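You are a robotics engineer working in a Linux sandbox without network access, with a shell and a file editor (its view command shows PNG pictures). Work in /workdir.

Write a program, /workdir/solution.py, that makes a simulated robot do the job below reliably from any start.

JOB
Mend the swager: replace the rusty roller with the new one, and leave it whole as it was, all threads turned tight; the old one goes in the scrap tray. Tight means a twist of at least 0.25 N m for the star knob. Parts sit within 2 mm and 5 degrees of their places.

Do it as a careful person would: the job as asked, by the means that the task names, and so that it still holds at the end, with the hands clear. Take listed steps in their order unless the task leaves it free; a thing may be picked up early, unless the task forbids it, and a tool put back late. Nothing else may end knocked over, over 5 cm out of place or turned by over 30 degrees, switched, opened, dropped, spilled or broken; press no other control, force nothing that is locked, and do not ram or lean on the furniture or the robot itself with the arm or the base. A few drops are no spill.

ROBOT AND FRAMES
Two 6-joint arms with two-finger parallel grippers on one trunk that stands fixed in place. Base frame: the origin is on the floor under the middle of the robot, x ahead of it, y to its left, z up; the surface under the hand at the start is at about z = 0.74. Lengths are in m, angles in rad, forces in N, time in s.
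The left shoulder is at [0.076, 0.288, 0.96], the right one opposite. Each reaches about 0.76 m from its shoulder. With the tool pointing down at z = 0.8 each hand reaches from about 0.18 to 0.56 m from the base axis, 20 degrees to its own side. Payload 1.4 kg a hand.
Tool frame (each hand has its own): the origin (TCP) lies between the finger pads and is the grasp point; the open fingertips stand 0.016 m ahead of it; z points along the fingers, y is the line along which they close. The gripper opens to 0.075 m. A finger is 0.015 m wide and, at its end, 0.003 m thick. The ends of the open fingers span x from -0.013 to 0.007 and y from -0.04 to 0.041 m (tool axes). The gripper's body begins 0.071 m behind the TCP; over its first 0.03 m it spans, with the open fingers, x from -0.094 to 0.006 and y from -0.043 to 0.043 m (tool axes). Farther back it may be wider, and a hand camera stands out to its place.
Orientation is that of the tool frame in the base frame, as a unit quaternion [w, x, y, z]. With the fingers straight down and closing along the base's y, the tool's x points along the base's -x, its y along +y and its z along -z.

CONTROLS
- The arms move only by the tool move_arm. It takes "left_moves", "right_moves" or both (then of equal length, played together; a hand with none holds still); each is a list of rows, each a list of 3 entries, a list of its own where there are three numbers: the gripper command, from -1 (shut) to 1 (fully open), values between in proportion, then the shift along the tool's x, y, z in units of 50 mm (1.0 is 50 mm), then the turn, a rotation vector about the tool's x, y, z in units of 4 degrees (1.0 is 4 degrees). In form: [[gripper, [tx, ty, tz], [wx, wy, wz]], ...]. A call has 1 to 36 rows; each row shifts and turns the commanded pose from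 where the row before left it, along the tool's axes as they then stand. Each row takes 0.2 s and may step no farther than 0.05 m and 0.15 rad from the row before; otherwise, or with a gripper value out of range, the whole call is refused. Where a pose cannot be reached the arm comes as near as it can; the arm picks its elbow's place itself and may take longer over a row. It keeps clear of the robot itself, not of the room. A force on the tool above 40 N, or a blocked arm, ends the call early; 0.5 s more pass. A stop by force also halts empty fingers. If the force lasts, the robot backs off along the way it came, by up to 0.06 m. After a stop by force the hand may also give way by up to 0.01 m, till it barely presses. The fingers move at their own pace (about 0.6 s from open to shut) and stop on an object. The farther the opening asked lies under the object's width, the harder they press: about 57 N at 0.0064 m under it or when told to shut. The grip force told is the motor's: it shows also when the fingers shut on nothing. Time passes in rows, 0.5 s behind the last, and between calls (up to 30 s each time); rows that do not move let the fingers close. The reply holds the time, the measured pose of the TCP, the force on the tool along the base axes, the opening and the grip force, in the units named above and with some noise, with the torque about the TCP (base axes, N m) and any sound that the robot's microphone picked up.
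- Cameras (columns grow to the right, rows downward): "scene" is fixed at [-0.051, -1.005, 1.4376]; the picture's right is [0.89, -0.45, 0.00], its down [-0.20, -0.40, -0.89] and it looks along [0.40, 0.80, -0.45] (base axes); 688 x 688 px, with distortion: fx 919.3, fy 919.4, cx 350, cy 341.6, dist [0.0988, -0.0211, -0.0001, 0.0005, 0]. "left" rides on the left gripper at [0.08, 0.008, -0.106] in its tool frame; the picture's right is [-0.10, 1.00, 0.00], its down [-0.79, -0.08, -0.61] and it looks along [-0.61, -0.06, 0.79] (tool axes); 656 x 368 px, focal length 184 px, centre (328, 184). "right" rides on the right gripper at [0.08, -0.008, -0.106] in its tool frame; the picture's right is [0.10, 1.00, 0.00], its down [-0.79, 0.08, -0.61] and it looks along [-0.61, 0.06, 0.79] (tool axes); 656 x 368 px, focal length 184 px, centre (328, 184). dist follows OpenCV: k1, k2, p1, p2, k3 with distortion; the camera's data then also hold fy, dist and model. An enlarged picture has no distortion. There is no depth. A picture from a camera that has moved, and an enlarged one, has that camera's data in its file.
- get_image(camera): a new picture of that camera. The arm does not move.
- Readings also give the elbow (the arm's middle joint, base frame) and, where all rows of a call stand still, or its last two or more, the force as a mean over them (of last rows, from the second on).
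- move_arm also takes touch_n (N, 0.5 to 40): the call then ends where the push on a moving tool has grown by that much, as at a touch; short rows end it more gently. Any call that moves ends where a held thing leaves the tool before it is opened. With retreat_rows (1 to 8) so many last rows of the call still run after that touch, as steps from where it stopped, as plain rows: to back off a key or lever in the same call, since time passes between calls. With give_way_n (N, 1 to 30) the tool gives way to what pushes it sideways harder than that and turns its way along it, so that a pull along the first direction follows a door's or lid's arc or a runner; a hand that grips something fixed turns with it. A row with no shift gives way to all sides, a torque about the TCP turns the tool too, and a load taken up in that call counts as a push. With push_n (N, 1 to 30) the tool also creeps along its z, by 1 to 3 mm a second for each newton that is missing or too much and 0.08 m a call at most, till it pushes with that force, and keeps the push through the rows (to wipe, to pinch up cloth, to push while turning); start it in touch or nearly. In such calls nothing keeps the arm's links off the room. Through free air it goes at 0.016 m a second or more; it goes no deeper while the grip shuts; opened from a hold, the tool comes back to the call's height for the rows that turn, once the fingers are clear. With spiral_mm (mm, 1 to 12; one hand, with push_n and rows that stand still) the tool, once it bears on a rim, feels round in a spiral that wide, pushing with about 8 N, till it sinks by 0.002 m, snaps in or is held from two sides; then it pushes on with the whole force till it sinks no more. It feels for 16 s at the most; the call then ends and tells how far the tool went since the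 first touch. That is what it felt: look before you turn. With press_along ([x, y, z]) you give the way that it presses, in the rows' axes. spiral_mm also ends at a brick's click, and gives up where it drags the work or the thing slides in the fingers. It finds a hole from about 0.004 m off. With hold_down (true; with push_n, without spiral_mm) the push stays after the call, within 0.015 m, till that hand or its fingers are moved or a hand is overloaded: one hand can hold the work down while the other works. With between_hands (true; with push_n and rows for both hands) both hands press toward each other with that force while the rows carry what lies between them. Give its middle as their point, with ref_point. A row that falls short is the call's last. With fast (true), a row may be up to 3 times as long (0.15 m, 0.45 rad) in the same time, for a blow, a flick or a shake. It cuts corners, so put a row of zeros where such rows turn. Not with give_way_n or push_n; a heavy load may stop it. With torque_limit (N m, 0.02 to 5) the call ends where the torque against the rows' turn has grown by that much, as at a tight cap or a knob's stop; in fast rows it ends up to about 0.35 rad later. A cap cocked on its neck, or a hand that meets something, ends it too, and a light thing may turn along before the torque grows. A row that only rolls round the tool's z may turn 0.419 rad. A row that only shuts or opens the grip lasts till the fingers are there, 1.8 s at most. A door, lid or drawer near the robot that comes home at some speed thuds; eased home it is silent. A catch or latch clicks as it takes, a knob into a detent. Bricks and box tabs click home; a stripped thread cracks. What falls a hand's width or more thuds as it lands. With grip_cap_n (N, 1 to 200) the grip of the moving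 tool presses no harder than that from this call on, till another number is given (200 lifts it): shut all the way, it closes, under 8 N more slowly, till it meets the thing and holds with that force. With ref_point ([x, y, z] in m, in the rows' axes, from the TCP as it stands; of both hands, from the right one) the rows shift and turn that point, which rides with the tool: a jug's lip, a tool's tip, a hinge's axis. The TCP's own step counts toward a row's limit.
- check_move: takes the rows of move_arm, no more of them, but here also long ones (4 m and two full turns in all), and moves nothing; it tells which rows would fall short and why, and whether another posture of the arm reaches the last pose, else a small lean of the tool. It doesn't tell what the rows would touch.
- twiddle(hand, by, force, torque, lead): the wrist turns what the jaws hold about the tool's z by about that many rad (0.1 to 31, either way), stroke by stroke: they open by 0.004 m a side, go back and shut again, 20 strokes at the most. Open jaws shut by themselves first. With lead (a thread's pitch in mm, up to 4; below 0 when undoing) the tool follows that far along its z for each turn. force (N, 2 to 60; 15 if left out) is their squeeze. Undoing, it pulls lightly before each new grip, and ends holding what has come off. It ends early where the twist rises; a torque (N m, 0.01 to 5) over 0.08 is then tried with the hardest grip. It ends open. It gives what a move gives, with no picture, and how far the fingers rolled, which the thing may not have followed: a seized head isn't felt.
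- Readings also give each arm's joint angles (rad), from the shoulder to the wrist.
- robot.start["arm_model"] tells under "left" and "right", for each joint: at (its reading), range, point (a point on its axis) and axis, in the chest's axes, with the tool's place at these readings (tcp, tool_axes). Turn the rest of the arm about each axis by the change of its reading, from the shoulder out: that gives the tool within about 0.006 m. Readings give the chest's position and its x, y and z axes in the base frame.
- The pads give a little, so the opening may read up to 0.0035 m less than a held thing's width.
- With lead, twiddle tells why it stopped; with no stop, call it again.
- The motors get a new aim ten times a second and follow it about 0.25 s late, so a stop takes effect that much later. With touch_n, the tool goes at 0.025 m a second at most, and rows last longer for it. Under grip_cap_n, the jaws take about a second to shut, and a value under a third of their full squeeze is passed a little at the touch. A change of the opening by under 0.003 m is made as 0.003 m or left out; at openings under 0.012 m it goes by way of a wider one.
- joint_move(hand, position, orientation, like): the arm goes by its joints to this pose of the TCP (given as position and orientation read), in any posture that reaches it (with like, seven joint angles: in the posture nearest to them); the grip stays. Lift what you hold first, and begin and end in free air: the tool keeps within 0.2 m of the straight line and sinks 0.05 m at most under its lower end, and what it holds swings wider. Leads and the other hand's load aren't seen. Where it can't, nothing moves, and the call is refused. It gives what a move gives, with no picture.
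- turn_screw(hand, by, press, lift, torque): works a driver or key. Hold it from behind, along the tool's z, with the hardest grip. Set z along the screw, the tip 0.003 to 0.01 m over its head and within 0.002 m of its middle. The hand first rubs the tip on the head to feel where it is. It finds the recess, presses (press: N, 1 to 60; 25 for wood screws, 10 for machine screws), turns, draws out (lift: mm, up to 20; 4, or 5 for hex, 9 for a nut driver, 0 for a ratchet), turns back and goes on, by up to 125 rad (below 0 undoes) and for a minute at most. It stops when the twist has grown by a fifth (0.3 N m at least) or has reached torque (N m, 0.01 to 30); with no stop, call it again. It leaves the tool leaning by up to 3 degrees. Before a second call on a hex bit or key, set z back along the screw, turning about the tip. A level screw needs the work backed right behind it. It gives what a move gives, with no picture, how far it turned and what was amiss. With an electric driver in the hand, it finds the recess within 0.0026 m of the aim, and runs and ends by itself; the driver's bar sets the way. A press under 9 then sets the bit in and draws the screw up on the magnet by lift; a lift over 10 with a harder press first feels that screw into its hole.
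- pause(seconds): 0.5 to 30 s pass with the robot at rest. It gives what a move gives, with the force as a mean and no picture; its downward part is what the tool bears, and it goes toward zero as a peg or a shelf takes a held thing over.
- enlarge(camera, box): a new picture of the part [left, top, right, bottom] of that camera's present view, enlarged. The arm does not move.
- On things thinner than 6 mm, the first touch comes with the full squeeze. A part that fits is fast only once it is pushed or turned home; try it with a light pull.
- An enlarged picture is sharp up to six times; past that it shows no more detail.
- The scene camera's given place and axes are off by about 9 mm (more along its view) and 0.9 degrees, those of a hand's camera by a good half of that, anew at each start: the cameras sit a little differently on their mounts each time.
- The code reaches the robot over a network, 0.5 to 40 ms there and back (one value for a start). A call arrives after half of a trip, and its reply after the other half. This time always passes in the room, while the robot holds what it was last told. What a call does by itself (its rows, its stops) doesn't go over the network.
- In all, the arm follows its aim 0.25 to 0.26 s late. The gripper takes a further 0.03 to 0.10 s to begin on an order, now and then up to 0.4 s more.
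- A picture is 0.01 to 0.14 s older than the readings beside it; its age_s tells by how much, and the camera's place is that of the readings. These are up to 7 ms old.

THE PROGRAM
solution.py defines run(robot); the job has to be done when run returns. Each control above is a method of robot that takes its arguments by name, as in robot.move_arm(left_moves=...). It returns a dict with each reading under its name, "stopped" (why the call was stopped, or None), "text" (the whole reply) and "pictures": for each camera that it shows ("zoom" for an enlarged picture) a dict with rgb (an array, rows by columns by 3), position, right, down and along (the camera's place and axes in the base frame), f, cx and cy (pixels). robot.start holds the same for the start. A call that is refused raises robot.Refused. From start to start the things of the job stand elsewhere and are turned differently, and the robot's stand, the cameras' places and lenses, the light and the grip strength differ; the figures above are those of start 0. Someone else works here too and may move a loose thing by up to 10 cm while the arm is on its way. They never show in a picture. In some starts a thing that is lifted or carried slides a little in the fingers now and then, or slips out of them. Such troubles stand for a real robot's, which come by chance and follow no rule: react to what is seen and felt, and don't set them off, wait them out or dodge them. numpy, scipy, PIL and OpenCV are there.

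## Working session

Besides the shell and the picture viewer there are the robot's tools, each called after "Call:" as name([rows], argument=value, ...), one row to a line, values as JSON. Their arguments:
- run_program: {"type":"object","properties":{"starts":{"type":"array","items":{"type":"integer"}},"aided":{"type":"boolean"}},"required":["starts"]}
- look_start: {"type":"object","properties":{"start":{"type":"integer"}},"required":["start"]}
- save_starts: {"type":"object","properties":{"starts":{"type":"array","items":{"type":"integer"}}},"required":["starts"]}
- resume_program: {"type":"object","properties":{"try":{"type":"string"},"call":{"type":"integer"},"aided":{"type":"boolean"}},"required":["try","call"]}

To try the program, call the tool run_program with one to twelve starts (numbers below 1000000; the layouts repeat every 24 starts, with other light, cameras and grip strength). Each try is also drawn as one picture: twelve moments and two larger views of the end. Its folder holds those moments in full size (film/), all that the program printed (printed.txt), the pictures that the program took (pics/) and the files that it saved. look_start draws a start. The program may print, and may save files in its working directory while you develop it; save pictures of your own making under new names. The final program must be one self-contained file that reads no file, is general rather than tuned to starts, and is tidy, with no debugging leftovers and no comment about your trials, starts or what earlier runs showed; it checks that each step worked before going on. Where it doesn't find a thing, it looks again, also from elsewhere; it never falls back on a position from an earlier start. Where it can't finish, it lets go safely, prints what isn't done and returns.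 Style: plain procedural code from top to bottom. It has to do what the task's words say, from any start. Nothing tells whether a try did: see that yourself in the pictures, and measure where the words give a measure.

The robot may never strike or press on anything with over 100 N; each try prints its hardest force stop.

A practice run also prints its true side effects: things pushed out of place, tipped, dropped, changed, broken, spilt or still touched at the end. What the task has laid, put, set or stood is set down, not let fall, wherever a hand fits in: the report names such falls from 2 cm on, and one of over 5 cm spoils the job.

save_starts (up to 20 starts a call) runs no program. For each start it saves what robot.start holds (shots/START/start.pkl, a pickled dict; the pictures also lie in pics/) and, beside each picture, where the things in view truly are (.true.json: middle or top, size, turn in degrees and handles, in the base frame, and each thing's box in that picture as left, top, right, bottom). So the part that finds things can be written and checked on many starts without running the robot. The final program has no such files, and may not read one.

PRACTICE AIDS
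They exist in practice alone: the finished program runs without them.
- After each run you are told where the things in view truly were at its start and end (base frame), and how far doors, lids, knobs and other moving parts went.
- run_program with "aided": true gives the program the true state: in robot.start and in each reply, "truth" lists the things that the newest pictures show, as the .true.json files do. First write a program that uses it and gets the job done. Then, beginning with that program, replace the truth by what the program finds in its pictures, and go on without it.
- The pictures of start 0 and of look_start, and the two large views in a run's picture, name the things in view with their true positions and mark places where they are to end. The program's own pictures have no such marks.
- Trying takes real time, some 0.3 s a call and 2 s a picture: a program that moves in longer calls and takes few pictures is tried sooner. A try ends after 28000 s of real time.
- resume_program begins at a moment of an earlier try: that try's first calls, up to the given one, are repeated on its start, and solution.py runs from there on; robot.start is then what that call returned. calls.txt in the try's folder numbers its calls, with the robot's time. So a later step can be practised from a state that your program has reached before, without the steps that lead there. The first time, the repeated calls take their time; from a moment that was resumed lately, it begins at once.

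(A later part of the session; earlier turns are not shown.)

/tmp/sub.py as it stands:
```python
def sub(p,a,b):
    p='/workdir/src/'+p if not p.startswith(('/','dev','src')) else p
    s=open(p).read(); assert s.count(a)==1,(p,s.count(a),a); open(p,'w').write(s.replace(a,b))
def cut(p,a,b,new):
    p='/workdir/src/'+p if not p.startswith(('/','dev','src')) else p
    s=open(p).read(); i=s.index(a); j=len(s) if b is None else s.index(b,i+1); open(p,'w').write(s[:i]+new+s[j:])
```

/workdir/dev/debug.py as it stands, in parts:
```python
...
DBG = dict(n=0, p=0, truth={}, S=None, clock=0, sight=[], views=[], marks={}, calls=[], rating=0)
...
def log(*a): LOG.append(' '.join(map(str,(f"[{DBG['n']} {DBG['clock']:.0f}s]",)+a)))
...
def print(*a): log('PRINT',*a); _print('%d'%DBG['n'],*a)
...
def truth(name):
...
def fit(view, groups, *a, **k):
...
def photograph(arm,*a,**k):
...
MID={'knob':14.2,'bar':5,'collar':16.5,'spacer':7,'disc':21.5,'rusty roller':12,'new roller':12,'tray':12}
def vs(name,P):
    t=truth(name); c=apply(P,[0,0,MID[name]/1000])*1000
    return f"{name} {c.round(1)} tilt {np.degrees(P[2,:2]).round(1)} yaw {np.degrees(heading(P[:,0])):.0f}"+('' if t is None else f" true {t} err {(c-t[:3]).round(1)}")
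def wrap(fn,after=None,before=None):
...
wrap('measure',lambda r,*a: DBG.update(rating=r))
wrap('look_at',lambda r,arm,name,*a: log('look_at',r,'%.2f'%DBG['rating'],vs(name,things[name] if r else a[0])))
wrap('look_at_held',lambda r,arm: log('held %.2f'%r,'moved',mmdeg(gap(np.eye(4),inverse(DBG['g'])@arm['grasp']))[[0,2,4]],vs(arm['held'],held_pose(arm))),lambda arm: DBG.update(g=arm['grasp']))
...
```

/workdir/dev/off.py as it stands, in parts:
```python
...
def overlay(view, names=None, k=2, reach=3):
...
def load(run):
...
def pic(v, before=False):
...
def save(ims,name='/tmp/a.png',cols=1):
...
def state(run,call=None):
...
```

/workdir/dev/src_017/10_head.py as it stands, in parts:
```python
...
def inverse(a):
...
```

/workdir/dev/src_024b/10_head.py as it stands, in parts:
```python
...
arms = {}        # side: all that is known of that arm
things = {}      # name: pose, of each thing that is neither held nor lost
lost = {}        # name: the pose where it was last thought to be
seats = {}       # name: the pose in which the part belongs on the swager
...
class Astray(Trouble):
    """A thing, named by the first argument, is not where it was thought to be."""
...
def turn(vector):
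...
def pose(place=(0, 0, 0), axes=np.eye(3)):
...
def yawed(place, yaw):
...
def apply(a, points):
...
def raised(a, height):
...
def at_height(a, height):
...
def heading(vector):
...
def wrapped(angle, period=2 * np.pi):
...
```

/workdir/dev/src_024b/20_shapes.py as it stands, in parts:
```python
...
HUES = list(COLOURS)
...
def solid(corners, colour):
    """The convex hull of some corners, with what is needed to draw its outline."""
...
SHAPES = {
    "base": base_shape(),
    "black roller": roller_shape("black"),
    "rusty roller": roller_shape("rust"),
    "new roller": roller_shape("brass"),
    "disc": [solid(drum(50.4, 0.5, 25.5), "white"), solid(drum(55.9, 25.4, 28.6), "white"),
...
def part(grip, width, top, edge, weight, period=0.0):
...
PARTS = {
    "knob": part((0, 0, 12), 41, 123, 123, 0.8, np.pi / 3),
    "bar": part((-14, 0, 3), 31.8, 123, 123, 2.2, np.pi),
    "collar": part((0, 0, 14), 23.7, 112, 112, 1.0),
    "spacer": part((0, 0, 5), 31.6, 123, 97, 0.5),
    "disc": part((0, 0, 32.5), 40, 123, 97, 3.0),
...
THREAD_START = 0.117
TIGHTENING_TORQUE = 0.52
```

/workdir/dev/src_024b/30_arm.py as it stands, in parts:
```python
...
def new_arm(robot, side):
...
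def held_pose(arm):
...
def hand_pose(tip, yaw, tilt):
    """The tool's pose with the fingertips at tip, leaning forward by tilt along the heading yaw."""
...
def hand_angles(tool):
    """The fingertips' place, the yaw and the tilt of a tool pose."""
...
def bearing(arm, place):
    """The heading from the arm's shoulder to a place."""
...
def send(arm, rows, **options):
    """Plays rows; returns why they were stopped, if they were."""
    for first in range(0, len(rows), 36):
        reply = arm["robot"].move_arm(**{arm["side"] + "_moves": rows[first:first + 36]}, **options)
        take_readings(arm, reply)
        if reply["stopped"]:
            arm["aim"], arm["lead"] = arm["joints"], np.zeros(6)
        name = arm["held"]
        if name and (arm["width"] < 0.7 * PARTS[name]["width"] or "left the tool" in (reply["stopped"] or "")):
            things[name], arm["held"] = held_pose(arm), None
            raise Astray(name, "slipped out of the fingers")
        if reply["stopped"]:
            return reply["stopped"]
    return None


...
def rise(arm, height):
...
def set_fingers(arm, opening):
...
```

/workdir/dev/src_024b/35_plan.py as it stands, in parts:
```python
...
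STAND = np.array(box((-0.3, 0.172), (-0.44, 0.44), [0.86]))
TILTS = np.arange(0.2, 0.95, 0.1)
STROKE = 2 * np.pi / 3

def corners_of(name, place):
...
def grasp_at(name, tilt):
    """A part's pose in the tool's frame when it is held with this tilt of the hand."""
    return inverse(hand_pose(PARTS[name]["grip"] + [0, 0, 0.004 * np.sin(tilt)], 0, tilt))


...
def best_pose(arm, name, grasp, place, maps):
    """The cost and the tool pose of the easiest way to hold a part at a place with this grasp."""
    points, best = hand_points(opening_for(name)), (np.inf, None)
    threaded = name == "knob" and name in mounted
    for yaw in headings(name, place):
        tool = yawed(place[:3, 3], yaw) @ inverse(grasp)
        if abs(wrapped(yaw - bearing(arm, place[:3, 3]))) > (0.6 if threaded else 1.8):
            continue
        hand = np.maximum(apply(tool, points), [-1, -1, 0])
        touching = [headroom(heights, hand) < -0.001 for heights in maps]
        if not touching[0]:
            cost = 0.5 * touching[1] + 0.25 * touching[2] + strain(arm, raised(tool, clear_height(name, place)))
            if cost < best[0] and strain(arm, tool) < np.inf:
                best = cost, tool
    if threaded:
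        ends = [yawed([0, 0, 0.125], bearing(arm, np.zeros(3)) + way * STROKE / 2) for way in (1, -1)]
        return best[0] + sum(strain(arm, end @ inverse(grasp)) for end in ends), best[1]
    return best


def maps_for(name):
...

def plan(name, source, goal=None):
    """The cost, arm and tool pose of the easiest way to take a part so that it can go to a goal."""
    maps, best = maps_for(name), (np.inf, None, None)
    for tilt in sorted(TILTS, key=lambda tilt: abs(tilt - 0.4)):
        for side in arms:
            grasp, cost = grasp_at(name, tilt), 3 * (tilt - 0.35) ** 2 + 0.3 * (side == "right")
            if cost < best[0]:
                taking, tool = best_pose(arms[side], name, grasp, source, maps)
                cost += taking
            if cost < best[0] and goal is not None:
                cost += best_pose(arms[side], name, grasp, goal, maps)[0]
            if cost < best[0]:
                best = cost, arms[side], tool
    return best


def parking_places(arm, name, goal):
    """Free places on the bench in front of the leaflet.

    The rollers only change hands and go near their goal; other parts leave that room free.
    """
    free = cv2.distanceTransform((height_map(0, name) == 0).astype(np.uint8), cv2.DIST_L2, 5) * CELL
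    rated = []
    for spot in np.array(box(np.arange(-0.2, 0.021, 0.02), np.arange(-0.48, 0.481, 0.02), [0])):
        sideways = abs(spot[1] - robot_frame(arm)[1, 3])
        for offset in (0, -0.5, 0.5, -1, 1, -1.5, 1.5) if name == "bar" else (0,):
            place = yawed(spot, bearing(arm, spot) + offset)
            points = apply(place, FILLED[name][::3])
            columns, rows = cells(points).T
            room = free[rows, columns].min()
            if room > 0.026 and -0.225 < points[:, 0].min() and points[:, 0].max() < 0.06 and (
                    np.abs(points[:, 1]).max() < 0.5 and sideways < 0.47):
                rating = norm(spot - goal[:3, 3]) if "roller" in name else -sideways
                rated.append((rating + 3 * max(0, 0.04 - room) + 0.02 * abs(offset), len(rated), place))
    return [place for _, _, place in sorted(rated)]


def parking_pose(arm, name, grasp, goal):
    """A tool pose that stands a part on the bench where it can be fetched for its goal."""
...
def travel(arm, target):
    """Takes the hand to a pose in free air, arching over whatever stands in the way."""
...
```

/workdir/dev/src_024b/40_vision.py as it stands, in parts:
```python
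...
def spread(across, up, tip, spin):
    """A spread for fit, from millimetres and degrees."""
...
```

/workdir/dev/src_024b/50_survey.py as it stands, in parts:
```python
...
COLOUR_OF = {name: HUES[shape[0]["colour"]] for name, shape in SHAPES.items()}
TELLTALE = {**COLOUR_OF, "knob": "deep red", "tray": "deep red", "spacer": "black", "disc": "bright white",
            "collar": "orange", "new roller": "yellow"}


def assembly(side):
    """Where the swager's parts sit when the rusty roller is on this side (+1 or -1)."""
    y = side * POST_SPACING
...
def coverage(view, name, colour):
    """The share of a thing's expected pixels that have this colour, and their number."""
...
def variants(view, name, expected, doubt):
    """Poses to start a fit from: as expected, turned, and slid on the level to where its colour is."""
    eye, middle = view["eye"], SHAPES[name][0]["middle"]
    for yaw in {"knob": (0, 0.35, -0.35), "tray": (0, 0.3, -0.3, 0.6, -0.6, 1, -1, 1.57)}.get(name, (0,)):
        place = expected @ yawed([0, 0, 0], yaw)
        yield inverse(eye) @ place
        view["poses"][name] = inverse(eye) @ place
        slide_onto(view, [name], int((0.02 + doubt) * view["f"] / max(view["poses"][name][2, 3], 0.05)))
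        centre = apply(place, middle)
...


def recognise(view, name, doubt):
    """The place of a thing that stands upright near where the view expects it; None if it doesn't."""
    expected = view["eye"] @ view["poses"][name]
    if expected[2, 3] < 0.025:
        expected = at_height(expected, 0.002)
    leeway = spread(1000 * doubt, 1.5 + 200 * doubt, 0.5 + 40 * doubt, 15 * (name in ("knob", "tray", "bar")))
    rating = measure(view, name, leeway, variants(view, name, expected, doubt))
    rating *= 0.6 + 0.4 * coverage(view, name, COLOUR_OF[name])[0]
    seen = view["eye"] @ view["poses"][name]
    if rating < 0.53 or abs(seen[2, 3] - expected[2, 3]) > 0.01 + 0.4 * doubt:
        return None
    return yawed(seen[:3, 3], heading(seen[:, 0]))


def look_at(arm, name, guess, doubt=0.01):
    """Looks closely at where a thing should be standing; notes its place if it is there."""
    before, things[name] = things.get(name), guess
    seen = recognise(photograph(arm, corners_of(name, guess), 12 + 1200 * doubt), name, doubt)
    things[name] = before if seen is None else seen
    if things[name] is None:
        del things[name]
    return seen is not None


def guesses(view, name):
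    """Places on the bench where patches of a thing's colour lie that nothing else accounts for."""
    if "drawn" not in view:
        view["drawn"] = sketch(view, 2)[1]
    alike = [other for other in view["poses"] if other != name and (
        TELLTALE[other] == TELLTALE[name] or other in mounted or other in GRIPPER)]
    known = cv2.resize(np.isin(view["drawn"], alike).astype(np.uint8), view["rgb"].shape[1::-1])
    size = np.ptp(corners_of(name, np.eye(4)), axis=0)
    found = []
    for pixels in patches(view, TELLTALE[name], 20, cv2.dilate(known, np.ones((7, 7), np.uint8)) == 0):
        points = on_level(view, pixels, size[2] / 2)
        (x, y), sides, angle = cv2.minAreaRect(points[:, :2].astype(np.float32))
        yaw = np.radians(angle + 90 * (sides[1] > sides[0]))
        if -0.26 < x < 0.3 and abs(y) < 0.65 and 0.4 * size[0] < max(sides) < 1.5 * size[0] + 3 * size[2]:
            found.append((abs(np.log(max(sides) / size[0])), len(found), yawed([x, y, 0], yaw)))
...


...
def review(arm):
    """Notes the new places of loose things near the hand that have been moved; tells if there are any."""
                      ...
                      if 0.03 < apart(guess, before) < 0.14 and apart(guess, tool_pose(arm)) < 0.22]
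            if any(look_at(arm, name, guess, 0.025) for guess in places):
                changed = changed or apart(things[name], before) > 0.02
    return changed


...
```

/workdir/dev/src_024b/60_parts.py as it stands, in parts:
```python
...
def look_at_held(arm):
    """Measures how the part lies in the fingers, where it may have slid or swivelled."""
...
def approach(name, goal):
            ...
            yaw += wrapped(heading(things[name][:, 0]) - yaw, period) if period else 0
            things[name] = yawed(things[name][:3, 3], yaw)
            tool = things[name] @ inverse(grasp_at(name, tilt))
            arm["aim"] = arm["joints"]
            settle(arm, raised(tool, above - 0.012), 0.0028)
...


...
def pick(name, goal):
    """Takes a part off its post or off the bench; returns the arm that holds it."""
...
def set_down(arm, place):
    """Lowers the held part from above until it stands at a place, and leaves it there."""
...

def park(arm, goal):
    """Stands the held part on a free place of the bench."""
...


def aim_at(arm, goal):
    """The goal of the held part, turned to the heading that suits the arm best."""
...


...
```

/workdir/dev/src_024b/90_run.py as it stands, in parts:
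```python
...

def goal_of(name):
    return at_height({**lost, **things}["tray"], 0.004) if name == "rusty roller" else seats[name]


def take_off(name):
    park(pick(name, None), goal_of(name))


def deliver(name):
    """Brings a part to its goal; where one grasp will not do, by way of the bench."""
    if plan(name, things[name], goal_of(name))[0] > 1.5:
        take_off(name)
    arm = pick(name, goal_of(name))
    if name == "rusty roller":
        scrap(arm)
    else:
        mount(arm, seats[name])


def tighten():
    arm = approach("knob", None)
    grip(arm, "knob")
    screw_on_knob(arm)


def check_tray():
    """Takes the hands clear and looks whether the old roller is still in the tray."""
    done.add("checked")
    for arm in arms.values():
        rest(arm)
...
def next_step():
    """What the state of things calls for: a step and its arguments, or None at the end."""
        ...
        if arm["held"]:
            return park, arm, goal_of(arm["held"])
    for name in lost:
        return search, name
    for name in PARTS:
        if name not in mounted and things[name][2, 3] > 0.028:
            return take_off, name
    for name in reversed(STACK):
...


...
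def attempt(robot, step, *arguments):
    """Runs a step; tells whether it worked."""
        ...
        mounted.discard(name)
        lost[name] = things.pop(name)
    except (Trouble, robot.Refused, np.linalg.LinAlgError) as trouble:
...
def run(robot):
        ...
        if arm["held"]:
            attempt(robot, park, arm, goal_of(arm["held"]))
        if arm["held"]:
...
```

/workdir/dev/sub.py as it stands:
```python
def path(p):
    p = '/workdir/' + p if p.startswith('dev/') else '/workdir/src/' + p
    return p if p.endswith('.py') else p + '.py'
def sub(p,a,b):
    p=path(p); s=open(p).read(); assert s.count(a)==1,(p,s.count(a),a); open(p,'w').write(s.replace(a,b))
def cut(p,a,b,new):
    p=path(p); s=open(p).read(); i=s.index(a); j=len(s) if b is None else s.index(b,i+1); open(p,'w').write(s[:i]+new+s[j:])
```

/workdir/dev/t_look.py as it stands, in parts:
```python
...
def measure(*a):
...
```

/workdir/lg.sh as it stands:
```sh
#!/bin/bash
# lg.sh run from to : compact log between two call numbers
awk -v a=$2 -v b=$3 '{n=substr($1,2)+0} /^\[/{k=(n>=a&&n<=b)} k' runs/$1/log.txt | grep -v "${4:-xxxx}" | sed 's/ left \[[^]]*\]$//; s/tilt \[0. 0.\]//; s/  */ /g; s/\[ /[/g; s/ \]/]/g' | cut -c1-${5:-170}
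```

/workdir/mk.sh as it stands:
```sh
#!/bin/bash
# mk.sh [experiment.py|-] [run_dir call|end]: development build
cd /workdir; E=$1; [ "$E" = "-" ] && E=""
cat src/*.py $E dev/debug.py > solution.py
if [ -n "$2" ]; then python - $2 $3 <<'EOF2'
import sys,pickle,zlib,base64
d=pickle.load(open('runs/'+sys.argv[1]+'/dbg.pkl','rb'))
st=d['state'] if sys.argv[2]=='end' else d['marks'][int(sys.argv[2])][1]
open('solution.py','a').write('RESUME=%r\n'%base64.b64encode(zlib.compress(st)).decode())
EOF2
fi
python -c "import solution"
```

View /tmp/a.png

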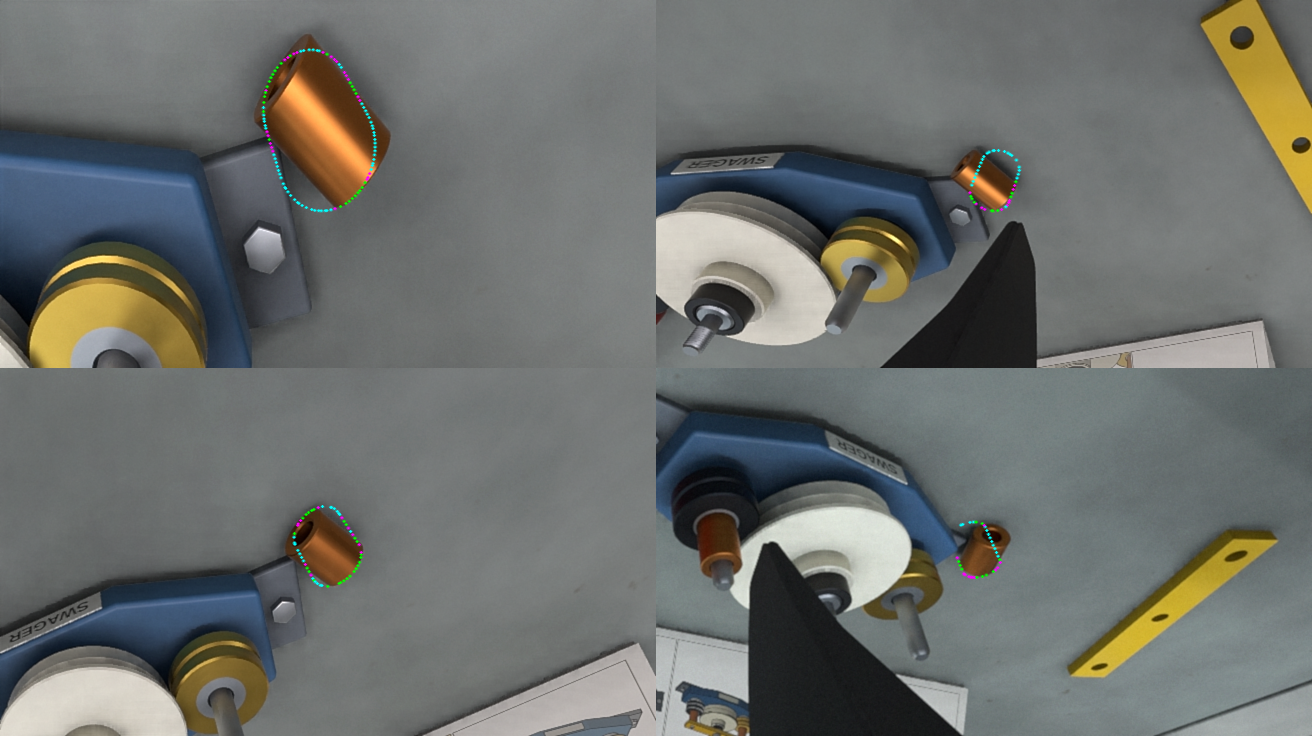

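```bash
cd /workdir/dev && cat > q.py <<'EOF'
from sub import *
sub('20_shapes','''TIGHTENING_TORQUE = 0.52
''','''TIGHTENING_TORQUE = 0.52


def add_fallen(form, name, lean, middle, width, period):
    """Enters a way in which a part can lie as a thing of its own, to be gripped over its origin."""
    axes = turn([0, np.radians(lean), 0]) @ turn([0, 0, np.pi / 2])
    lowest = min((piece["corners"] @ axes[2]).min() for piece in SHAPES[name])
    attitude = pose([-axes[0, 2] * middle / 1000, 0, -lowest], axes)
    SHAPES[form] = [solid(1000 * apply(attitude, piece["corners"]), HUES[piece["colour"]])
                    for piece in SHAPES[name]]
    height = max(axes[2, 2] * middle - 1000 * lowest - 5, 5)
    PARTS[form] = part((0, 0, height), width, 0, 0, PARTS[name]["weight"], period)
    FALLEN[form] = {"part": name, "attitude": attitude}


FALLEN = {}
add_fallen("lying collar", "collar", 90, 16.5, 23.7, np.pi)
add_fallen("lying spacer", "spacer", 90, 7, 31.6, np.pi)
add_fallen("leaning knob", "knob", 58, 20, 48.2, np.pi)
add_fallen("lying knob", "knob", 90, 20, 48.2, np.pi)
add_fallen("upturned knob", "knob", 180, 20, 48.2, np.pi / 3)


def part_of(name):
    return FALLEN[name]["part"] if name in FALLEN else name
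''')
sub('35_plan','''TILTS = np.arange(0.2, 0.95, 0.1)
''','''TILT_LIMITS = (-0.68, 0.8)
''')
sub('35_plan','0.004 * np.sin(tilt)]','0.004 * abs(np.sin(tilt))]')
sub('35_plan','''        hand = np.maximum(apply(tool, points), [-1, -1, 0])
''','''        if (tool @ arm["mount"])[2, 3] < 0.028:
            break
        hand = np.maximum(apply(tool, points), [-1, -1, 0])
''')
cut('35_plan','def plan(','def parking_places','''def righting(form, grasp):
    """The cost and the hand's tilt for setting a fallen part down so that it comes upright.

    An upturned one is brought onto its side first. Where the hand cannot lean far enough the
    other way, it keeps its tilt, and the part is only laid in a better place.
    """
    upward = np.c_[grasp[:3, 2], (grasp @ FALLEN[form]["attitude"])[:3, 2]]
    lying, upright = np.arctan2(-upward[0], -upward[2])
    if part_of(form) != "knob":
        upright = wrapped(upright, np.pi)
    tilt = np.clip(upright, *TILT_LIMITS)
    shortfall = min(abs(upright - lying), np.pi / 2) - abs(tilt - lying)
    return (2 * shortfall, tilt) if shortfall < 0.3 else (2.0, lying)


def tilts_for(name):
    """The tilts of the hand with which a part may be taken, each with its cost."""
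    if name in FALLEN:
        return sorted((0.3 * tilt ** 2, tilt) for tilt in np.linspace(*TILT_LIMITS, 16))
    return sorted((3 * (tilt - 0.351) ** 2, tilt) for tilt in np.arange(0.2, 0.95, 0.1))


def plan(name, source, goal=None):
    """The cost, arm and tool pose of the easiest way to take a part so that it can go to a goal."""
    maps, best = maps_for(name), (np.inf, None, None)
    for leaning, tilt in tilts_for(name):
        for side in arms:
            grasp, cost = grasp_at(name, tilt), leaning + 0.3 * (side == "right")
            if cost < best[0]:
                taking, tool = best_pose(arms[side], name, grasp, source, maps)
                cost += taking
            if cost < best[0] and name in FALLEN:
                cost += righting(name, inverse(tool) @ source)[0]
            if cost < best[0] and goal is not None:
                cost += best_pose(arms[side], name, grasp, goal, maps)[0]
            if cost < best[0]:
                best = cost, arms[side], tool
    return best


''')
sub('35_plan','''    rated = []
    for spot in''','''    offsets = (1.3, -1.3) if name in FALLEN else (0, -0.5, 0.5, -1, 1, -1.5, 1.5) if name == "bar" else (0,)
    rated = []
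    for spot in''')
sub('35_plan','''        for offset in (0, -0.5, 0.5, -1, 1, -1.5, 1.5) if name == "bar" else (0,):
''','''        for offset in offsets:
''')
sub('50_survey','''            "collar": "orange", "new roller": "yellow"}
''','''            "collar": "orange", "new roller": "yellow"}
TELLTALE.update({form: TELLTALE[part_of(form)] for form in FALLEN})
TRIAL_TURNS = {"knob": (0, 0.35, -0.35), "tray": (0, 0.3, -0.3, 0.6, -0.6, 1, -1, 1.57),
               **{form: sorted(np.arange(-7, 9) * np.pi / 8, key=abs) for form in FALLEN}}
''')
sub('50_survey','''    for yaw in {"knob": (0, 0.35, -0.35), "tray": (0, 0.3, -0.3, 0.6, -0.6, 1, -1, 1.57)}.get(name, (0,)):
''','''    for yaw in TRIAL_TURNS.get(name, (0,)):
''')
cut('50_survey','def recognise(','def guesses(','''def recognise(view, name, doubt):
    """A rating and the place of a thing near where the view expects it; the rating is 0 if it isn't there."""
    expected = view["eye"] @ view["poses"][name]
    if expected[2, 3] < 0.025:
        expected = at_height(expected, 0.002)
    leeway = spread(1000 * doubt, 1.5 + 200 * doubt, 0.5 + 40 * doubt, 15 * (name in TRIAL_TURNS or name == "bar"))
    rating = measure(view, name, leeway, variants(view, name, expected, doubt))
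    rating *= 0.6 + 0.4 * coverage(view, name, COLOUR_OF[name])[0]
    seen = view["eye"] @ view["poses"][name]
    if rating < 0.53 or abs(seen[2, 3] - expected[2, 3]) > 0.01 + 0.4 * doubt:
        rating = 0.0
    return rating, yawed(seen[:3, 3], heading(seen[:, 0]))


def look_at(arm, name, guess, doubt=0.01):
    """Looks closely at where a thing should be; if it is there, notes its place and rates the fit."""
    before, things[name] = things.get(name), guess
    rating, seen = recognise(photograph(arm, corners_of(name, guess), 12 + 1200 * doubt), name, doubt)
    things[name] = seen if rating else before
    if things[name] is None:
        del things[name]
    return rating


def identify(arm, name, guess):
    """Looks whether a lost thing stands or lies near a guess; notes the form that fits best."""
    found = []
    for form in [name] + [form for form in FALLEN if part_of(form) == name]:
        rating = look_at(arm, form, guess, 0.025)
        if rating:
            found.append((rating, form, things.pop(form)))
    if found:
        _, form, place = max(found, key=lambda entry: entry[0])
        things[form] = place
    return bool(found)


''')
sub('50_survey','''any(look_at(arm, name, guess, 0.025) for guess in places):
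                del lost''','''any(identify(arm, name, guess) for guess in places):
                del lost''')
sub('60_parts','''            things[name] = yawed(things[name][:3, 3], yaw)
            tool = things[name] @ inverse(grasp_at(name, tilt))
''','''            facing = yawed(things[name][:3, 3], yaw)
            tool = facing @ inverse(grasp_at(name, tilt))
            if name not in FALLEN:
                things[name] = facing
''')
sub('60_parts','''    name = arm["held"]
    look_at_held(arm)
    arm["aim"] = arm["joints"]
''','''    name = arm["held"]
    if name not in FALLEN:
        look_at_held(arm)
    arm["aim"] = arm["joints"]
''')
cut('60_parts','def park(','def aim_at','''def goal_of(name):
    return at_height({**lost, **things}["tray"], 0.004) if name == "rusty roller" else seats.get(name)


def footing(arm):
    """Where the bench is to be, in the tool's frame, when the held part is set down."""
    name = arm["held"]
    if name not in FALLEN:
        return arm["grasp"]
    hand = hand_pose(np.zeros(3), 0, righting(name, arm["grasp"])[1])
    return inverse(raised(hand, -corners_of(name, hand @ arm["grasp"])[:, 2].min()))


def park(arm):
    """Stands the held part on a free place of the bench. A fallen one is looked for anew after it."""
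    name = arm["held"]
    for _ in range(3):
        tool = parking_pose(arm, name, footing(arm), goal_of(name))
        travel(arm, raised(tool, 0.05))
        if not review(arm):
            break
    set_down(arm, tool @ arm["grasp"])
    if name in FALLEN:
        lost[part_of(name)] = things.pop(name)
    elif not look_at(arm, name, things[name], 0.006):
        raise Astray(name, "does not stand where it was put")


''')
cut('90_run','def goal_of','def deliver','''def take_off(name):
    park(pick(name, None))


''')
sub('90_run','''            return park, arm, goal_of(arm["held"])
''','''            return park, arm
''')
sub('90_run','''    for name in PARTS:
        if name not in mounted and things[name][2, 3] > 0.028:
''','''    for name in PARTS:
        if name in things and name not in mounted and (name in FALLEN or things[name][2, 3] > 0.028):
''')
sub('90_run','lost[name] = things.pop(name)','lost[part_of(name)] = things.pop(name)')
sub('90_run','attempt(robot, park, arm, goal_of(arm["held"]))','attempt(robot, park, arm)')
sub('dev/debug.py',"""    t=truth(name); c=apply(P,[0,0,MID[name]/1000])*1000
""","""    if name in FALLEN: P=P@FALLEN[name]['attitude']
    t=truth(part_of(name)); c=apply(P,[0,0,MID[part_of(name)]/1000])*1000
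""")
sub('dev/debug.py',"log('look_at',r,'%.2f'%DBG['rating']","log('look_at','%.2f'%r,'%.2f'%DBG['rating']")
EOF
python q.py; cat t_look.py; cat > q.py <<'EOF'
from off import *
import time
for f in FALLEN: print(f, PARTS[f]['grip']*1000, np.ptp(corners_of(f,np.eye(4)),axis=0)*1000, corners_of(f,np.eye(4)).min(0)*1000)
d=load('../runs/024_start19'); ims=[]
for n in (355,360,366,370):
    v=[v for v in d['views'] if v['n']==n][0]; w=pic(v,True)
    w['poses']['lying collar']=w['poses'].pop('collar'); t=time.time()
    r,P=recognise(w,'lying collar',0.025); print(n,r,P[:3,3]*1000,np.degrees(heading(P[:,0])),time.time()-t)
    ims.append(overlay(w,{'lying collar'},k=1))
    if n==355: P0=P
save(ims,cols=2)
state('../runs/024_start19',353); lost.clear(); things['lying collar']=P0
t=time.time(); c,arm,tool=plan('lying collar',P0); print(c,arm['side'],hand_angles(tool),time.time()-t)
arm['held']='lying collar'; arm['grasp']=inverse(tool)@things.pop('lying collar'); print(righting('lying collar',arm['grasp']))
tool=parking_pose(arm,'lying collar',footing(arm),None); print(hand_angles(tool),time.time()-t, tool@arm['grasp']@FALLEN['lying collar']['attitude'])
EOF
python q.py
```

```text
exec(open('off.py').read())
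import sys
from multiprocessing import Pool
MID={'knob':14.2,'bar':5,'collar':16.5,'spacer':7,'disc':21.5,'rusty roller':12,'new roller':12,'tray':12}
LAST=[0]; _m=measure
def measure(*a):
    LAST[0]=_m(*a); return LAST[0]
def one(run):
    cv2.setNumThreads(1)
    d=load(run); out=[]; V=d['views']
    for i,v in enumerate(V[:-1]):
        g=V[i+1]['groups']
        if v['groups'] is None and g and len(g)==1 and V[i+1]['n']==v['n'] and g[0][1][1]>0.001:
            name=g[0][0][0]; w=pic(v); doubt=g[0][1][0]
            w['poses']={n:pose(P[:3,3],squared_up(P[:3,:3])) for n,P in w['poses'].items()}
            r=recognise(w,name,doubt); ra,co,seen=LAST[0],coverage(w,name,COLOUR_OF[name])[0],w['eye']@w['poses'][name]; t=v['truth'].get(name)
            e=apply(seen,[0,0,MID[name]/1000])*1000-t[:3] if t else np.full(3,np.nan)
            out.append((run[-11:],v['n'],name,r is not None,ra,co,e,apart(seen,w['eye']),doubt))
    return out
if __name__=='__main__':
    R=sum(Pool(4).map(one,sys.argv[1:]),[])
    print(len(R),'accepted',sum(r[3] for r in R))
    for r in R:
        e=norm(r[6][:2]); sc=r[4]*(.6+.4*r[5])
        if (r[3] and (e>18 or sc<.62)) or (not r[3] and (e<15 or sc>.42)): print(r[0],r[1],r[2],r[3],'%.2f %.2f'%(r[4],r[5]),r[6].round(0),'d %.2f'%r[7],'%.3f'%r[8])
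lying collar [0.   0.   6.85] [33.  23.7 23.7] [-16.5  -11.85   0.  ]
lying spacer [ 0.   0.  10.9] [14.  31.8 31.8] [ -7.  -15.9   0. ]
leaning knob [ 0.    0.   16.38] [40.72 48.2  42.76] [-23.21 -24.1    0.  ]
lying knob [ 0.    0.   16.77] [28.5  48.2  43.55] [-20.  -24.1   0. ]
upturned knob [0. 0. 5.] [43.55 48.2  28.5 ] [-21.77 -24.1    0.  ]
355 0.9533264362706547 [-26.97 152.02  -1.11] 34.45530823673178 0.036243438720703125
360 0.8629089904868084 [-28.51 154.77  -2.45] 36.09070562351553 0.03171348571777344
366 0.9818353652954102 [-25.26 150.74  -1.85] 34.271627920067104 0.02920246124267578
370 0.9243260383605957 [-24.74 146.13  -2.44] 34.98619256679376 0.28443217277526855
1.0120262409834766 left (array([-0.03,  0.15,  0.01]), np.float64(0.6013585735204914), np.float64(0.6026666666666667)) 0.05146288871765137
(np.float64(0.576259320256459), np.float64(-0.68))
(array([-0.  ,  0.3 ,  0.02]), np.float64(-1.039151563025782), np.float64(-0.6800000000000002)) 0.16701650619506836 [[ 0.86  0.49  0.14 -0.  ]
 [ 0.51 -0.83 -0.24  0.3 ]
 [ 0.    0.28 -0.96  0.03]
 [ 0.    0.    0.    1.  ]]
```

View /tmp/a.png

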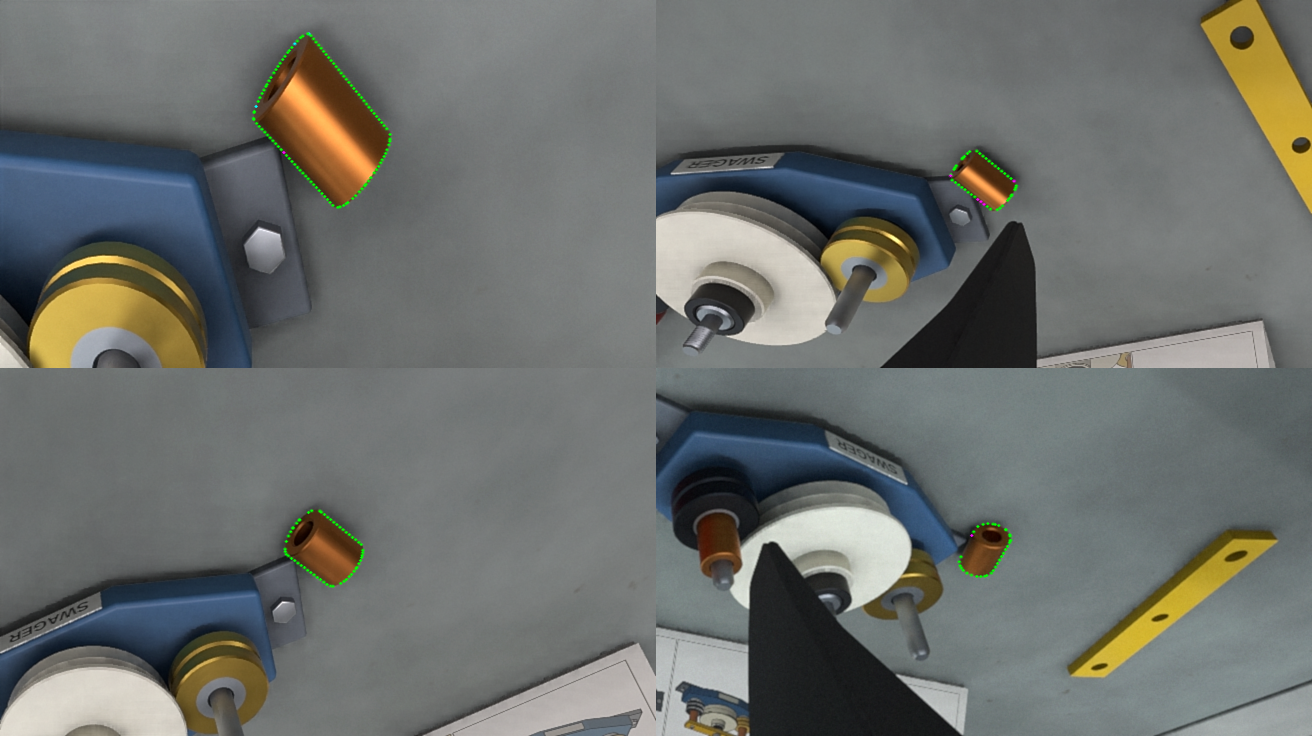

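```bash
cd /workdir && ./mk.sh - 024_start19 353 && echo ok
```

```text
ok
```

Call:
resume_program(try="024_start19", call=353, aided=true)

```text
start 19: the program ran to its end; ended at 878 s after 233 calls; force stops 0; side effects: none; picture: runs/025_start19/film.png
truly, at the start (base frame, m): new roller middle [0.284, 0.216, 0.752], turned 89.0 degrees; black roller middle [0.43, 0.022, 0.792], turned -90.0 degrees; beading disc middle [0.43, 0.1, 0.801], turned -90.0 degrees; ring spacer middle [0.43, 0.1, 0.83], turned -90.0 degrees; bronze collar middle [0.43, 0.178, 0.82], turned -90.0 degrees; bronze collar middle [0.43, 0.022, 0.82], turned -90.0 degrees; bridge bar middle [0.43, 0.1, 0.843], turned -90.0 degrees; star knob middle [0.43, 0.1, 0.862], turned -90.0 degrees; rusty roller middle [0.43, 0.178, 0.792], turned -90.0 degrees; scrap tray top [0.48, -0.135, 0.744], turned -63.0 degrees; scrap tray middle [0.48, -0.135, 0.752], turned -63.0 degrees
truly, at the end (base frame, m): new roller middle [0.43, 0.178, 0.792], turned 132.0 degrees; black roller middle [0.43, 0.022, 0.792], turned -90.0 degrees; beading disc middle [0.43, 0.1, 0.801], turned -93.0 degrees; ring spacer middle [0.43, 0.1, 0.83], turned -91.0 degrees; bronze collar middle [0.43, 0.178, 0.82], turned -157.0 degrees; bronze collar middle [0.43, 0.022, 0.82], turned -90.0 degrees; bridge bar middle [0.43, 0.1, 0.843], turned -90.0 degrees; star knob middle [0.43, 0.1, 0.862], turned 25.0 degrees; rusty roller middle [0.482, -0.143, 0.756], turned -111.0 degrees; scrap tray top [0.481, -0.135, 0.744], turned -63.0 degrees; scrap tray middle [0.481, -0.135, 0.752], turned -63.0 degrees
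586 The swager is mended.
```

```bash
cd /workdir && ./lg.sh 025_start19 353 600 'swing' 190 | cut -c1-200 | head -90
```

```text
[353 0s] == search collar
[355 0s] look_at 0.00 0.30 collar [-26.6 153.2 16.5] yaw 36 true [-27, 149, 12, -56, 90] err [0.4 4.2 4.5]
[356 0s] look_at 0.95 0.97 lying collar [-27. 152. 10.8] tilt [-0. 57.3] yaw 124 true [-27, 149, 12, -56, 90] err [0. 3. -1.2]
[356 0s] == take_off lying collar
[357 509s] went left sag [1.5 -0.9 5.9]
[359 509s] look_at 0.86 0.87 lying collar [-29.4 152. 11.] tilt [-0. 57.3] yaw 124 true [-27, 149, 12, -56, 90] err [-2.4 3. -1.]
[365 515s] approached left tip [-28.4 151.4 10.9] yaw 34.5 tilt -27.8 w 40.0 F [2. 0.3 5.] T [-0.06 -0.09 0.]
[368 517s] held 0.96 moved [-1.4 -0.6 0.6] lying collar [-35.6 150.5 20.8] tilt [0.8 57.3] yaw 124 true [-34, 148, 21, -56, 89] err [-1.6 2.5 -0.2]
[368 517s] lifted, sag [-5.8 -0.1 -17.5] F [-0.4 0.7 -1.2]
[369 524s] carried left sag [2.7 0.4 7.7]
[374 529s] release tip [22.2 300.2 19.8] yaw -60.3 tilt 46.2 w 22.7 F [-0.2 0.6 2.2] T [0.02 0.06 -0.01]
[377 532s] let go, lag [0.5 -1.3 -6.4]
[377 532s] == search collar
[379 532s] look_at 0.98 1.00 collar [19.2 305.3 17.1] yaw 115 true [20, 303, 16, -133, 180] err [-0.8 2.3 1.1]
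[380 532s] look_at 0.00 0.48 lying collar [25.9 294.8 11.9] tilt [-0. 57.3] yaw -155 true [20, 303, 16, -133, 180] err [5.9 -8.2 -4.1]
[380 532s] == deliver collar
[381 537s] went left sag [-0.6 2.2 3.9]
[383 537s] look_at 0.96 1.00 collar [19.5 307.1 16.3] yaw 115 true [20, 303, 16, -133, 180] err [-0.5 4.1 0.3]
[386 541s] approached left tip [19.9 306.2 15.2] yaw 10.5 tilt 22.9 w 39.7 F [-0.5 0.2 0.5] T [0. -0.02 0.]
[389 543s] held 0.99 moved [0. -0.1 -0.2] collar [17.7 305.9 36.2] tilt [-0.6 0.4] yaw 10 true [19, 302, 36, -132, 179] err [-1.3 3.9 0.2]
[389 543s] lifted, sag [-2. -0.2 -6.4] F [0.8 0.3 -0.9]
[390 546s] carried left sag [2.8 2.6 7.7]
[390 546s] == line up collar
[391 546s] held 0.97 moved [0.1 -0.2 0.5] collar [3.2 80.5 150.2] tilt [0.3 0.3] yaw -15 true [3, 79, 150, -157, 180] err [0.2 1.5 0.2]
[392 546s] sight left 0.91/503 innov [-0.2 -1.2 0.3 -0.3 0. -0.1] rest [0. 0.2 -0.1]
[397 550s] sight left 0.91/494 innov [0.1 0.9 -0.3 -0.1 0.1 0.1] rest [0.1 0.3 -0.1]
[397 550s] lined collar [-0.5 78.4 134.2] tilt [0.1 0.1] yaw -15 true [0, 78, 134, -157, 180] err [-0.5 0.4 0.2]
[407 560s] sight left 0.86/444 innov [0.5 0.4 -0.3 -0.1 0.2 -0.] rest [0.2 0.1 -0.2]
[407 560s] slid True lag [0.3 -0.9 6.5] collar [0.1 77.8 80.7] tilt [0.6 0.2] yaw -15 true [0, 78, 81, -157, 179] err [0.1 -0.2 -0.3]
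[407 560s] release tip [0.1 77.9 79.3] yaw -14.5 tilt 24.1 w 23.0 F [-0.2 0.3 -0.6] T [-0.03 0.01 -0.01]
[410 563s] let go, lag [0.4 -0.1 -0.]
[410 563s] == deliver bar
[411 566s] went left sag [-0.5 0.8 5.2]
[413 566s] look_at 0.99 1.00 bar [-37.5 354.9 5.1] yaw 26 true [-36, 351, 5, 26, 0] err [-1.5 3.9 0.1]
[416 570s] approached left tip [-50.1 348.7 3.7] yaw 25.9 tilt 17.3 w 48.0 F [0.7 1.5 0.4] T [-0.02 0.02 0.]
[419 573s] held 0.99 moved [0.3 0. -0.1] bar [-37.6 352.6 28.1] tilt [-0.3 0.1] yaw 26 true [-37, 349, 28, 26, 0] err [-0.6 3.6 0.1]
[419 573s] lifted, sag [-0.2 -2.3 -3.3] F [0.3 -0.1 -1.7]
[420 577s] carried left sag [1.9 2.3 5.]
[420 577s] == line up bar
[421 577s] held 0.98 moved [-0. -0. -0.] bar [2.2 2.3 146.9] tilt [-0. 0.7] yaw -90 true [4, 4, 147, -90, 1] err [-1.8 -1.7 -0.1]
[422 577s] sight left 0.89/225 innov [1.3 1.2 -0.1 0.5 -0.1 -0.1] rest [0.2 -0.2 0.]
[427 581s] sight left 0.91/238 innov [0.3 -0. -0.3 0.2 0.3 0.] rest [0.5 -0.2 -0.1]
[430 583s] sight left 0.90/236 innov [0. -0.7 0.1 0.1 0.2 -0.1] rest [0.3 -0.3 0.]
[430 583s] lined bar [-0.1 -0.5 134.3] tilt [-0. 0.1] yaw -90 true [0, -1, 134, -90, 0] err [-0.1 0.5 0.3]
[439 591s] sight left 0.93/227 innov [0.2 -0.4 0.4 0.2 0.1 -0.] rest [0.1 -0.2 0.]
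[439 591s] slid True lag [0.1 1. 8.4] bar [0.1 0.3 102.8] tilt [0.1 0.3] yaw -90 true [0, 0, 103, -90, 0] err [0.1 0.3 -0.2]
[439 591s] release tip [0.1 14.6 101.] yaw -90.3 tilt 17.3 w 31.4 F [-1. 0.1 1.1] T [0.01 0.01 0.01]
[442 594s] let go, lag [-1.3 2.8 -4.6]
[442 594s] == deliver knob
[443 598s] went left sag [0.8 -3.8 0.6]
[445 598s] look_at 0.94 0.94 knob [-187.6 359.3 13.8] yaw 101 true [-188, 355, 14, 12, 0] err [0.4 4.3 -0.2]
[449 603s] approached left tip [-188. 358.6 11.4] yaw -18.4 tilt 11.3 w 57.3 F [-0.3 -0.2 0.9] T [-0.01 0.02 -0.05]
[452 606s] held 0.78 moved [0.3 0.7 1.1] knob [-187.8 358.5 38.3] tilt [-1.1 0.8] yaw -18 true [-188, 355, 38, 12, 0] err [0.2 3.5 0.3]
[452 606s] lifted, sag [-0.2 0.2 -2.6] F [0.2 0.2 -1.2]
[453 610s] carried left sag [1.1 1.9 5.6]
[453 610s] == line up knob
[454 610s] held 0.65 moved [-0.2 0.1 0.2] knob [1. 1.9 156.9] tilt [0.2 0.3] yaw 0 true [-1, 0, 157, 30, 1] err [2. 1.9 -0.1]
[455 610s] sight left 0.94/692 innov [-1.6 -2.2 -0. -0. -0.3 -0.] rest [-0.5 -0.3 0.]
[460 614s] sight left 0.94/661 innov [-0.5 -1. 0. 0.2 -0.2 -0.] rest [-0.3 -0.5 0.]
[460 614s] lined knob [-0.2 -0.5 141.1] tilt [-0.1 -0.] yaw 0 true [-1, -1, 141, 30, 1] err [0.8 0.5 0.1]
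[466 619s] sight left 0.94/663 innov [-0.4 -0.1 0.2 0.2 -0.2 0.] rest [-0.4 -0.3 0.]
[466 619s] slid True lag [0.9 0.3 5.7] knob [0.7 0. 130.8] tilt [0.3 -0.1] yaw 0 true [0, 0, 131, 30, 0] err [0.7 0. -0.2]
[466 619s] release tip [0.4 0. 127.2] yaw 0.3 tilt 12.7 w 41.0 F [0.2 -0.1 1.1] T [0.09 0.2 0.01]
[469 622s] let go, lag [0.6 0.8 -4.4]
[469 622s] == tighten 
[470 624s] went left sag [0.4 0. 2.1]
[471 624s] sight left 0.93/658 innov [0.1 0.2 -0.2 0. 0. 0.2] rest [0. -0.2 -0.]
[472 624s] look_at 0.85 0.87 knob [0.7 -0.1 130.2] yaw 0 true [0, 0, 131, 30, 0] err [0.7 -0.1 -0.8]
[477 629s] approached left tip [1.1 -0.5 129.4] yaw 0.4 tilt 17.3 w 57.0 F [0.2 0.7 0.5] T [0. -0.01 0.02]
[569 860s] ! stopped in row 10 (left hand): the torque grew by the amount asked; the commanded pose is []
[577 871s] pull_tight True drag 0.03 T [-0.22 -0.23 0.56]
[577 871s] release tip [-0. -0. 119.] yaw -5.2 tilt 17.1 w 41.0 F [-0.1 0.7 1.2] T [-0.22 -0.23 0.56]
[580 874s] let go, lag [-0.4 -0.6 -3.5]
[581 874s] sight left 0.94/641 innov [-0.3 -0.1 -0.1 0.1 -0.1 -0.] rest [-0.2 -0.3 -0.]
[582 874s] look_at 0.80 0.81 knob [0.6 -0.1 121.5] yaw -5 true [0, 0, 122, 25, 0] err [0.6 -0.1 -0.5]
[582 874s] == check_tray 
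[583 878s] went left sag [-0.6 0.3 -1.6]
[585 878s] look_at 0.89 0.89 tray [54.8 -241.4 4.5] yaw 118 true [51, -235, 12, -63, 0] err [3.8 -6.4 -7.5]
[586 878s] look_at 0.98 1.00 rusty roller [56.8 -247.4 9.] yaw -32 true [52, -243, 16, -111, 0] err [4.8 -4.4 -7.]
[586 878s] PRINT The swager is mended.
[586 878s] real time 410 cpu 8
```

```bash
cd /workdir && cat > dev/x8.py <<'EOF'

def recover(robot, name):
    for _ in range(14):
        step = next_step()
        if step[0] is deliver: return
        if not attempt(robot, *step):
            for arm in arms.values(): attempt(robot, back_off, arm)
def drop(name, t1, t2, height, spot):
    global tilts_for
    keep = tilts_for
    tilts_for = lambda n: [(abs(t - t1) * 10, t) for t in (t1, 0.8 * t1, 0.5 * t1, 0.3)]
    arm = pick(name, None); tilts_for = keep
    spot = np.array(spot)
    travel(arm, hand_pose(spot + [0, 0, height], bearing(arm, spot) - 1.3, t2))
    lost[name] = held_pose(arm); arm["held"] = None
    set_fingers(arm, 0.075); rise(arm, 0.03); log('DROPPED', t1, t2, height)
def run(robot):
    global righting
    arms.update({side: new_arm(robot, side) for side in ("left", "right")})
    for t1, t2, h in ((0.3, 0.3, 0.13), (0.7, -0.2, 0.06), (0.8, -0.68, 0.04), (-0.6, 0.8, 0.12), (0.8, -0.9, 0.14), (0.3, -0.1, 0.12)):
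        drop("knob", t1, t2, h, [-0.06, 0.3, 0])
        recover(robot, "knob")
EOF
./mk.sh dev/x8.py 025_start19 442 && echo ok
```

```text
ok
```

Call:
resume_program(try="025_start19", call=442, aided=true)

```text
start 19: the program ran to its end; ended at 774 s after 176 calls; force stops 0; side effects: none; picture: runs/026_start19/film.png
truly, at the start (base frame, m): new roller middle [0.284, 0.216, 0.752], turned 89.0 degrees; black roller middle [0.43, 0.022, 0.792], turned -90.0 degrees; beading disc middle [0.43, 0.1, 0.801], turned -90.0 degrees; ring spacer middle [0.43, 0.1, 0.83], turned -90.0 degrees; bronze collar middle [0.43, 0.178, 0.82], turned -90.0 degrees; bronze collar middle [0.43, 0.022, 0.82], turned -90.0 degrees; bridge bar middle [0.43, 0.1, 0.843], turned -90.0 degrees; star knob middle [0.43, 0.1, 0.862], turned -90.0 degrees; rusty roller middle [0.43, 0.178, 0.792], turned -90.0 degrees; scrap tray top [0.48, -0.135, 0.744], turned -63.0 degrees; scrap tray middle [0.48, -0.135, 0.752], turned -63.0 degrees
truly, at the end (base frame, m): new roller middle [0.43, 0.178, 0.792], turned 132.0 degrees; black roller middle [0.43, 0.022, 0.792], turned -90.0 degrees; beading disc middle [0.43, 0.1, 0.801], turned -93.0 degrees; ring spacer middle [0.43, 0.1, 0.83], turned -91.0 degrees; bronze collar middle [0.43, 0.178, 0.82], turned -157.0 degrees; bronze collar middle [0.43, 0.022, 0.82], turned -90.0 degrees; bridge bar middle [0.43, 0.1, 0.843], turned -90.0 degrees; star knob middle [0.236, 0.455, 0.761], turned 147.0 degrees; rusty roller middle [0.482, -0.143, 0.756], turned -111.0 degrees; scrap tray top [0.481, -0.135, 0.744], turned -63.0 degrees; scrap tray middle [0.481, -0.135, 0.752], turned -63.0 degrees
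618 EXC KeyError('knob') ['drop', 'g', 'pick', 'g', 'approach']
```

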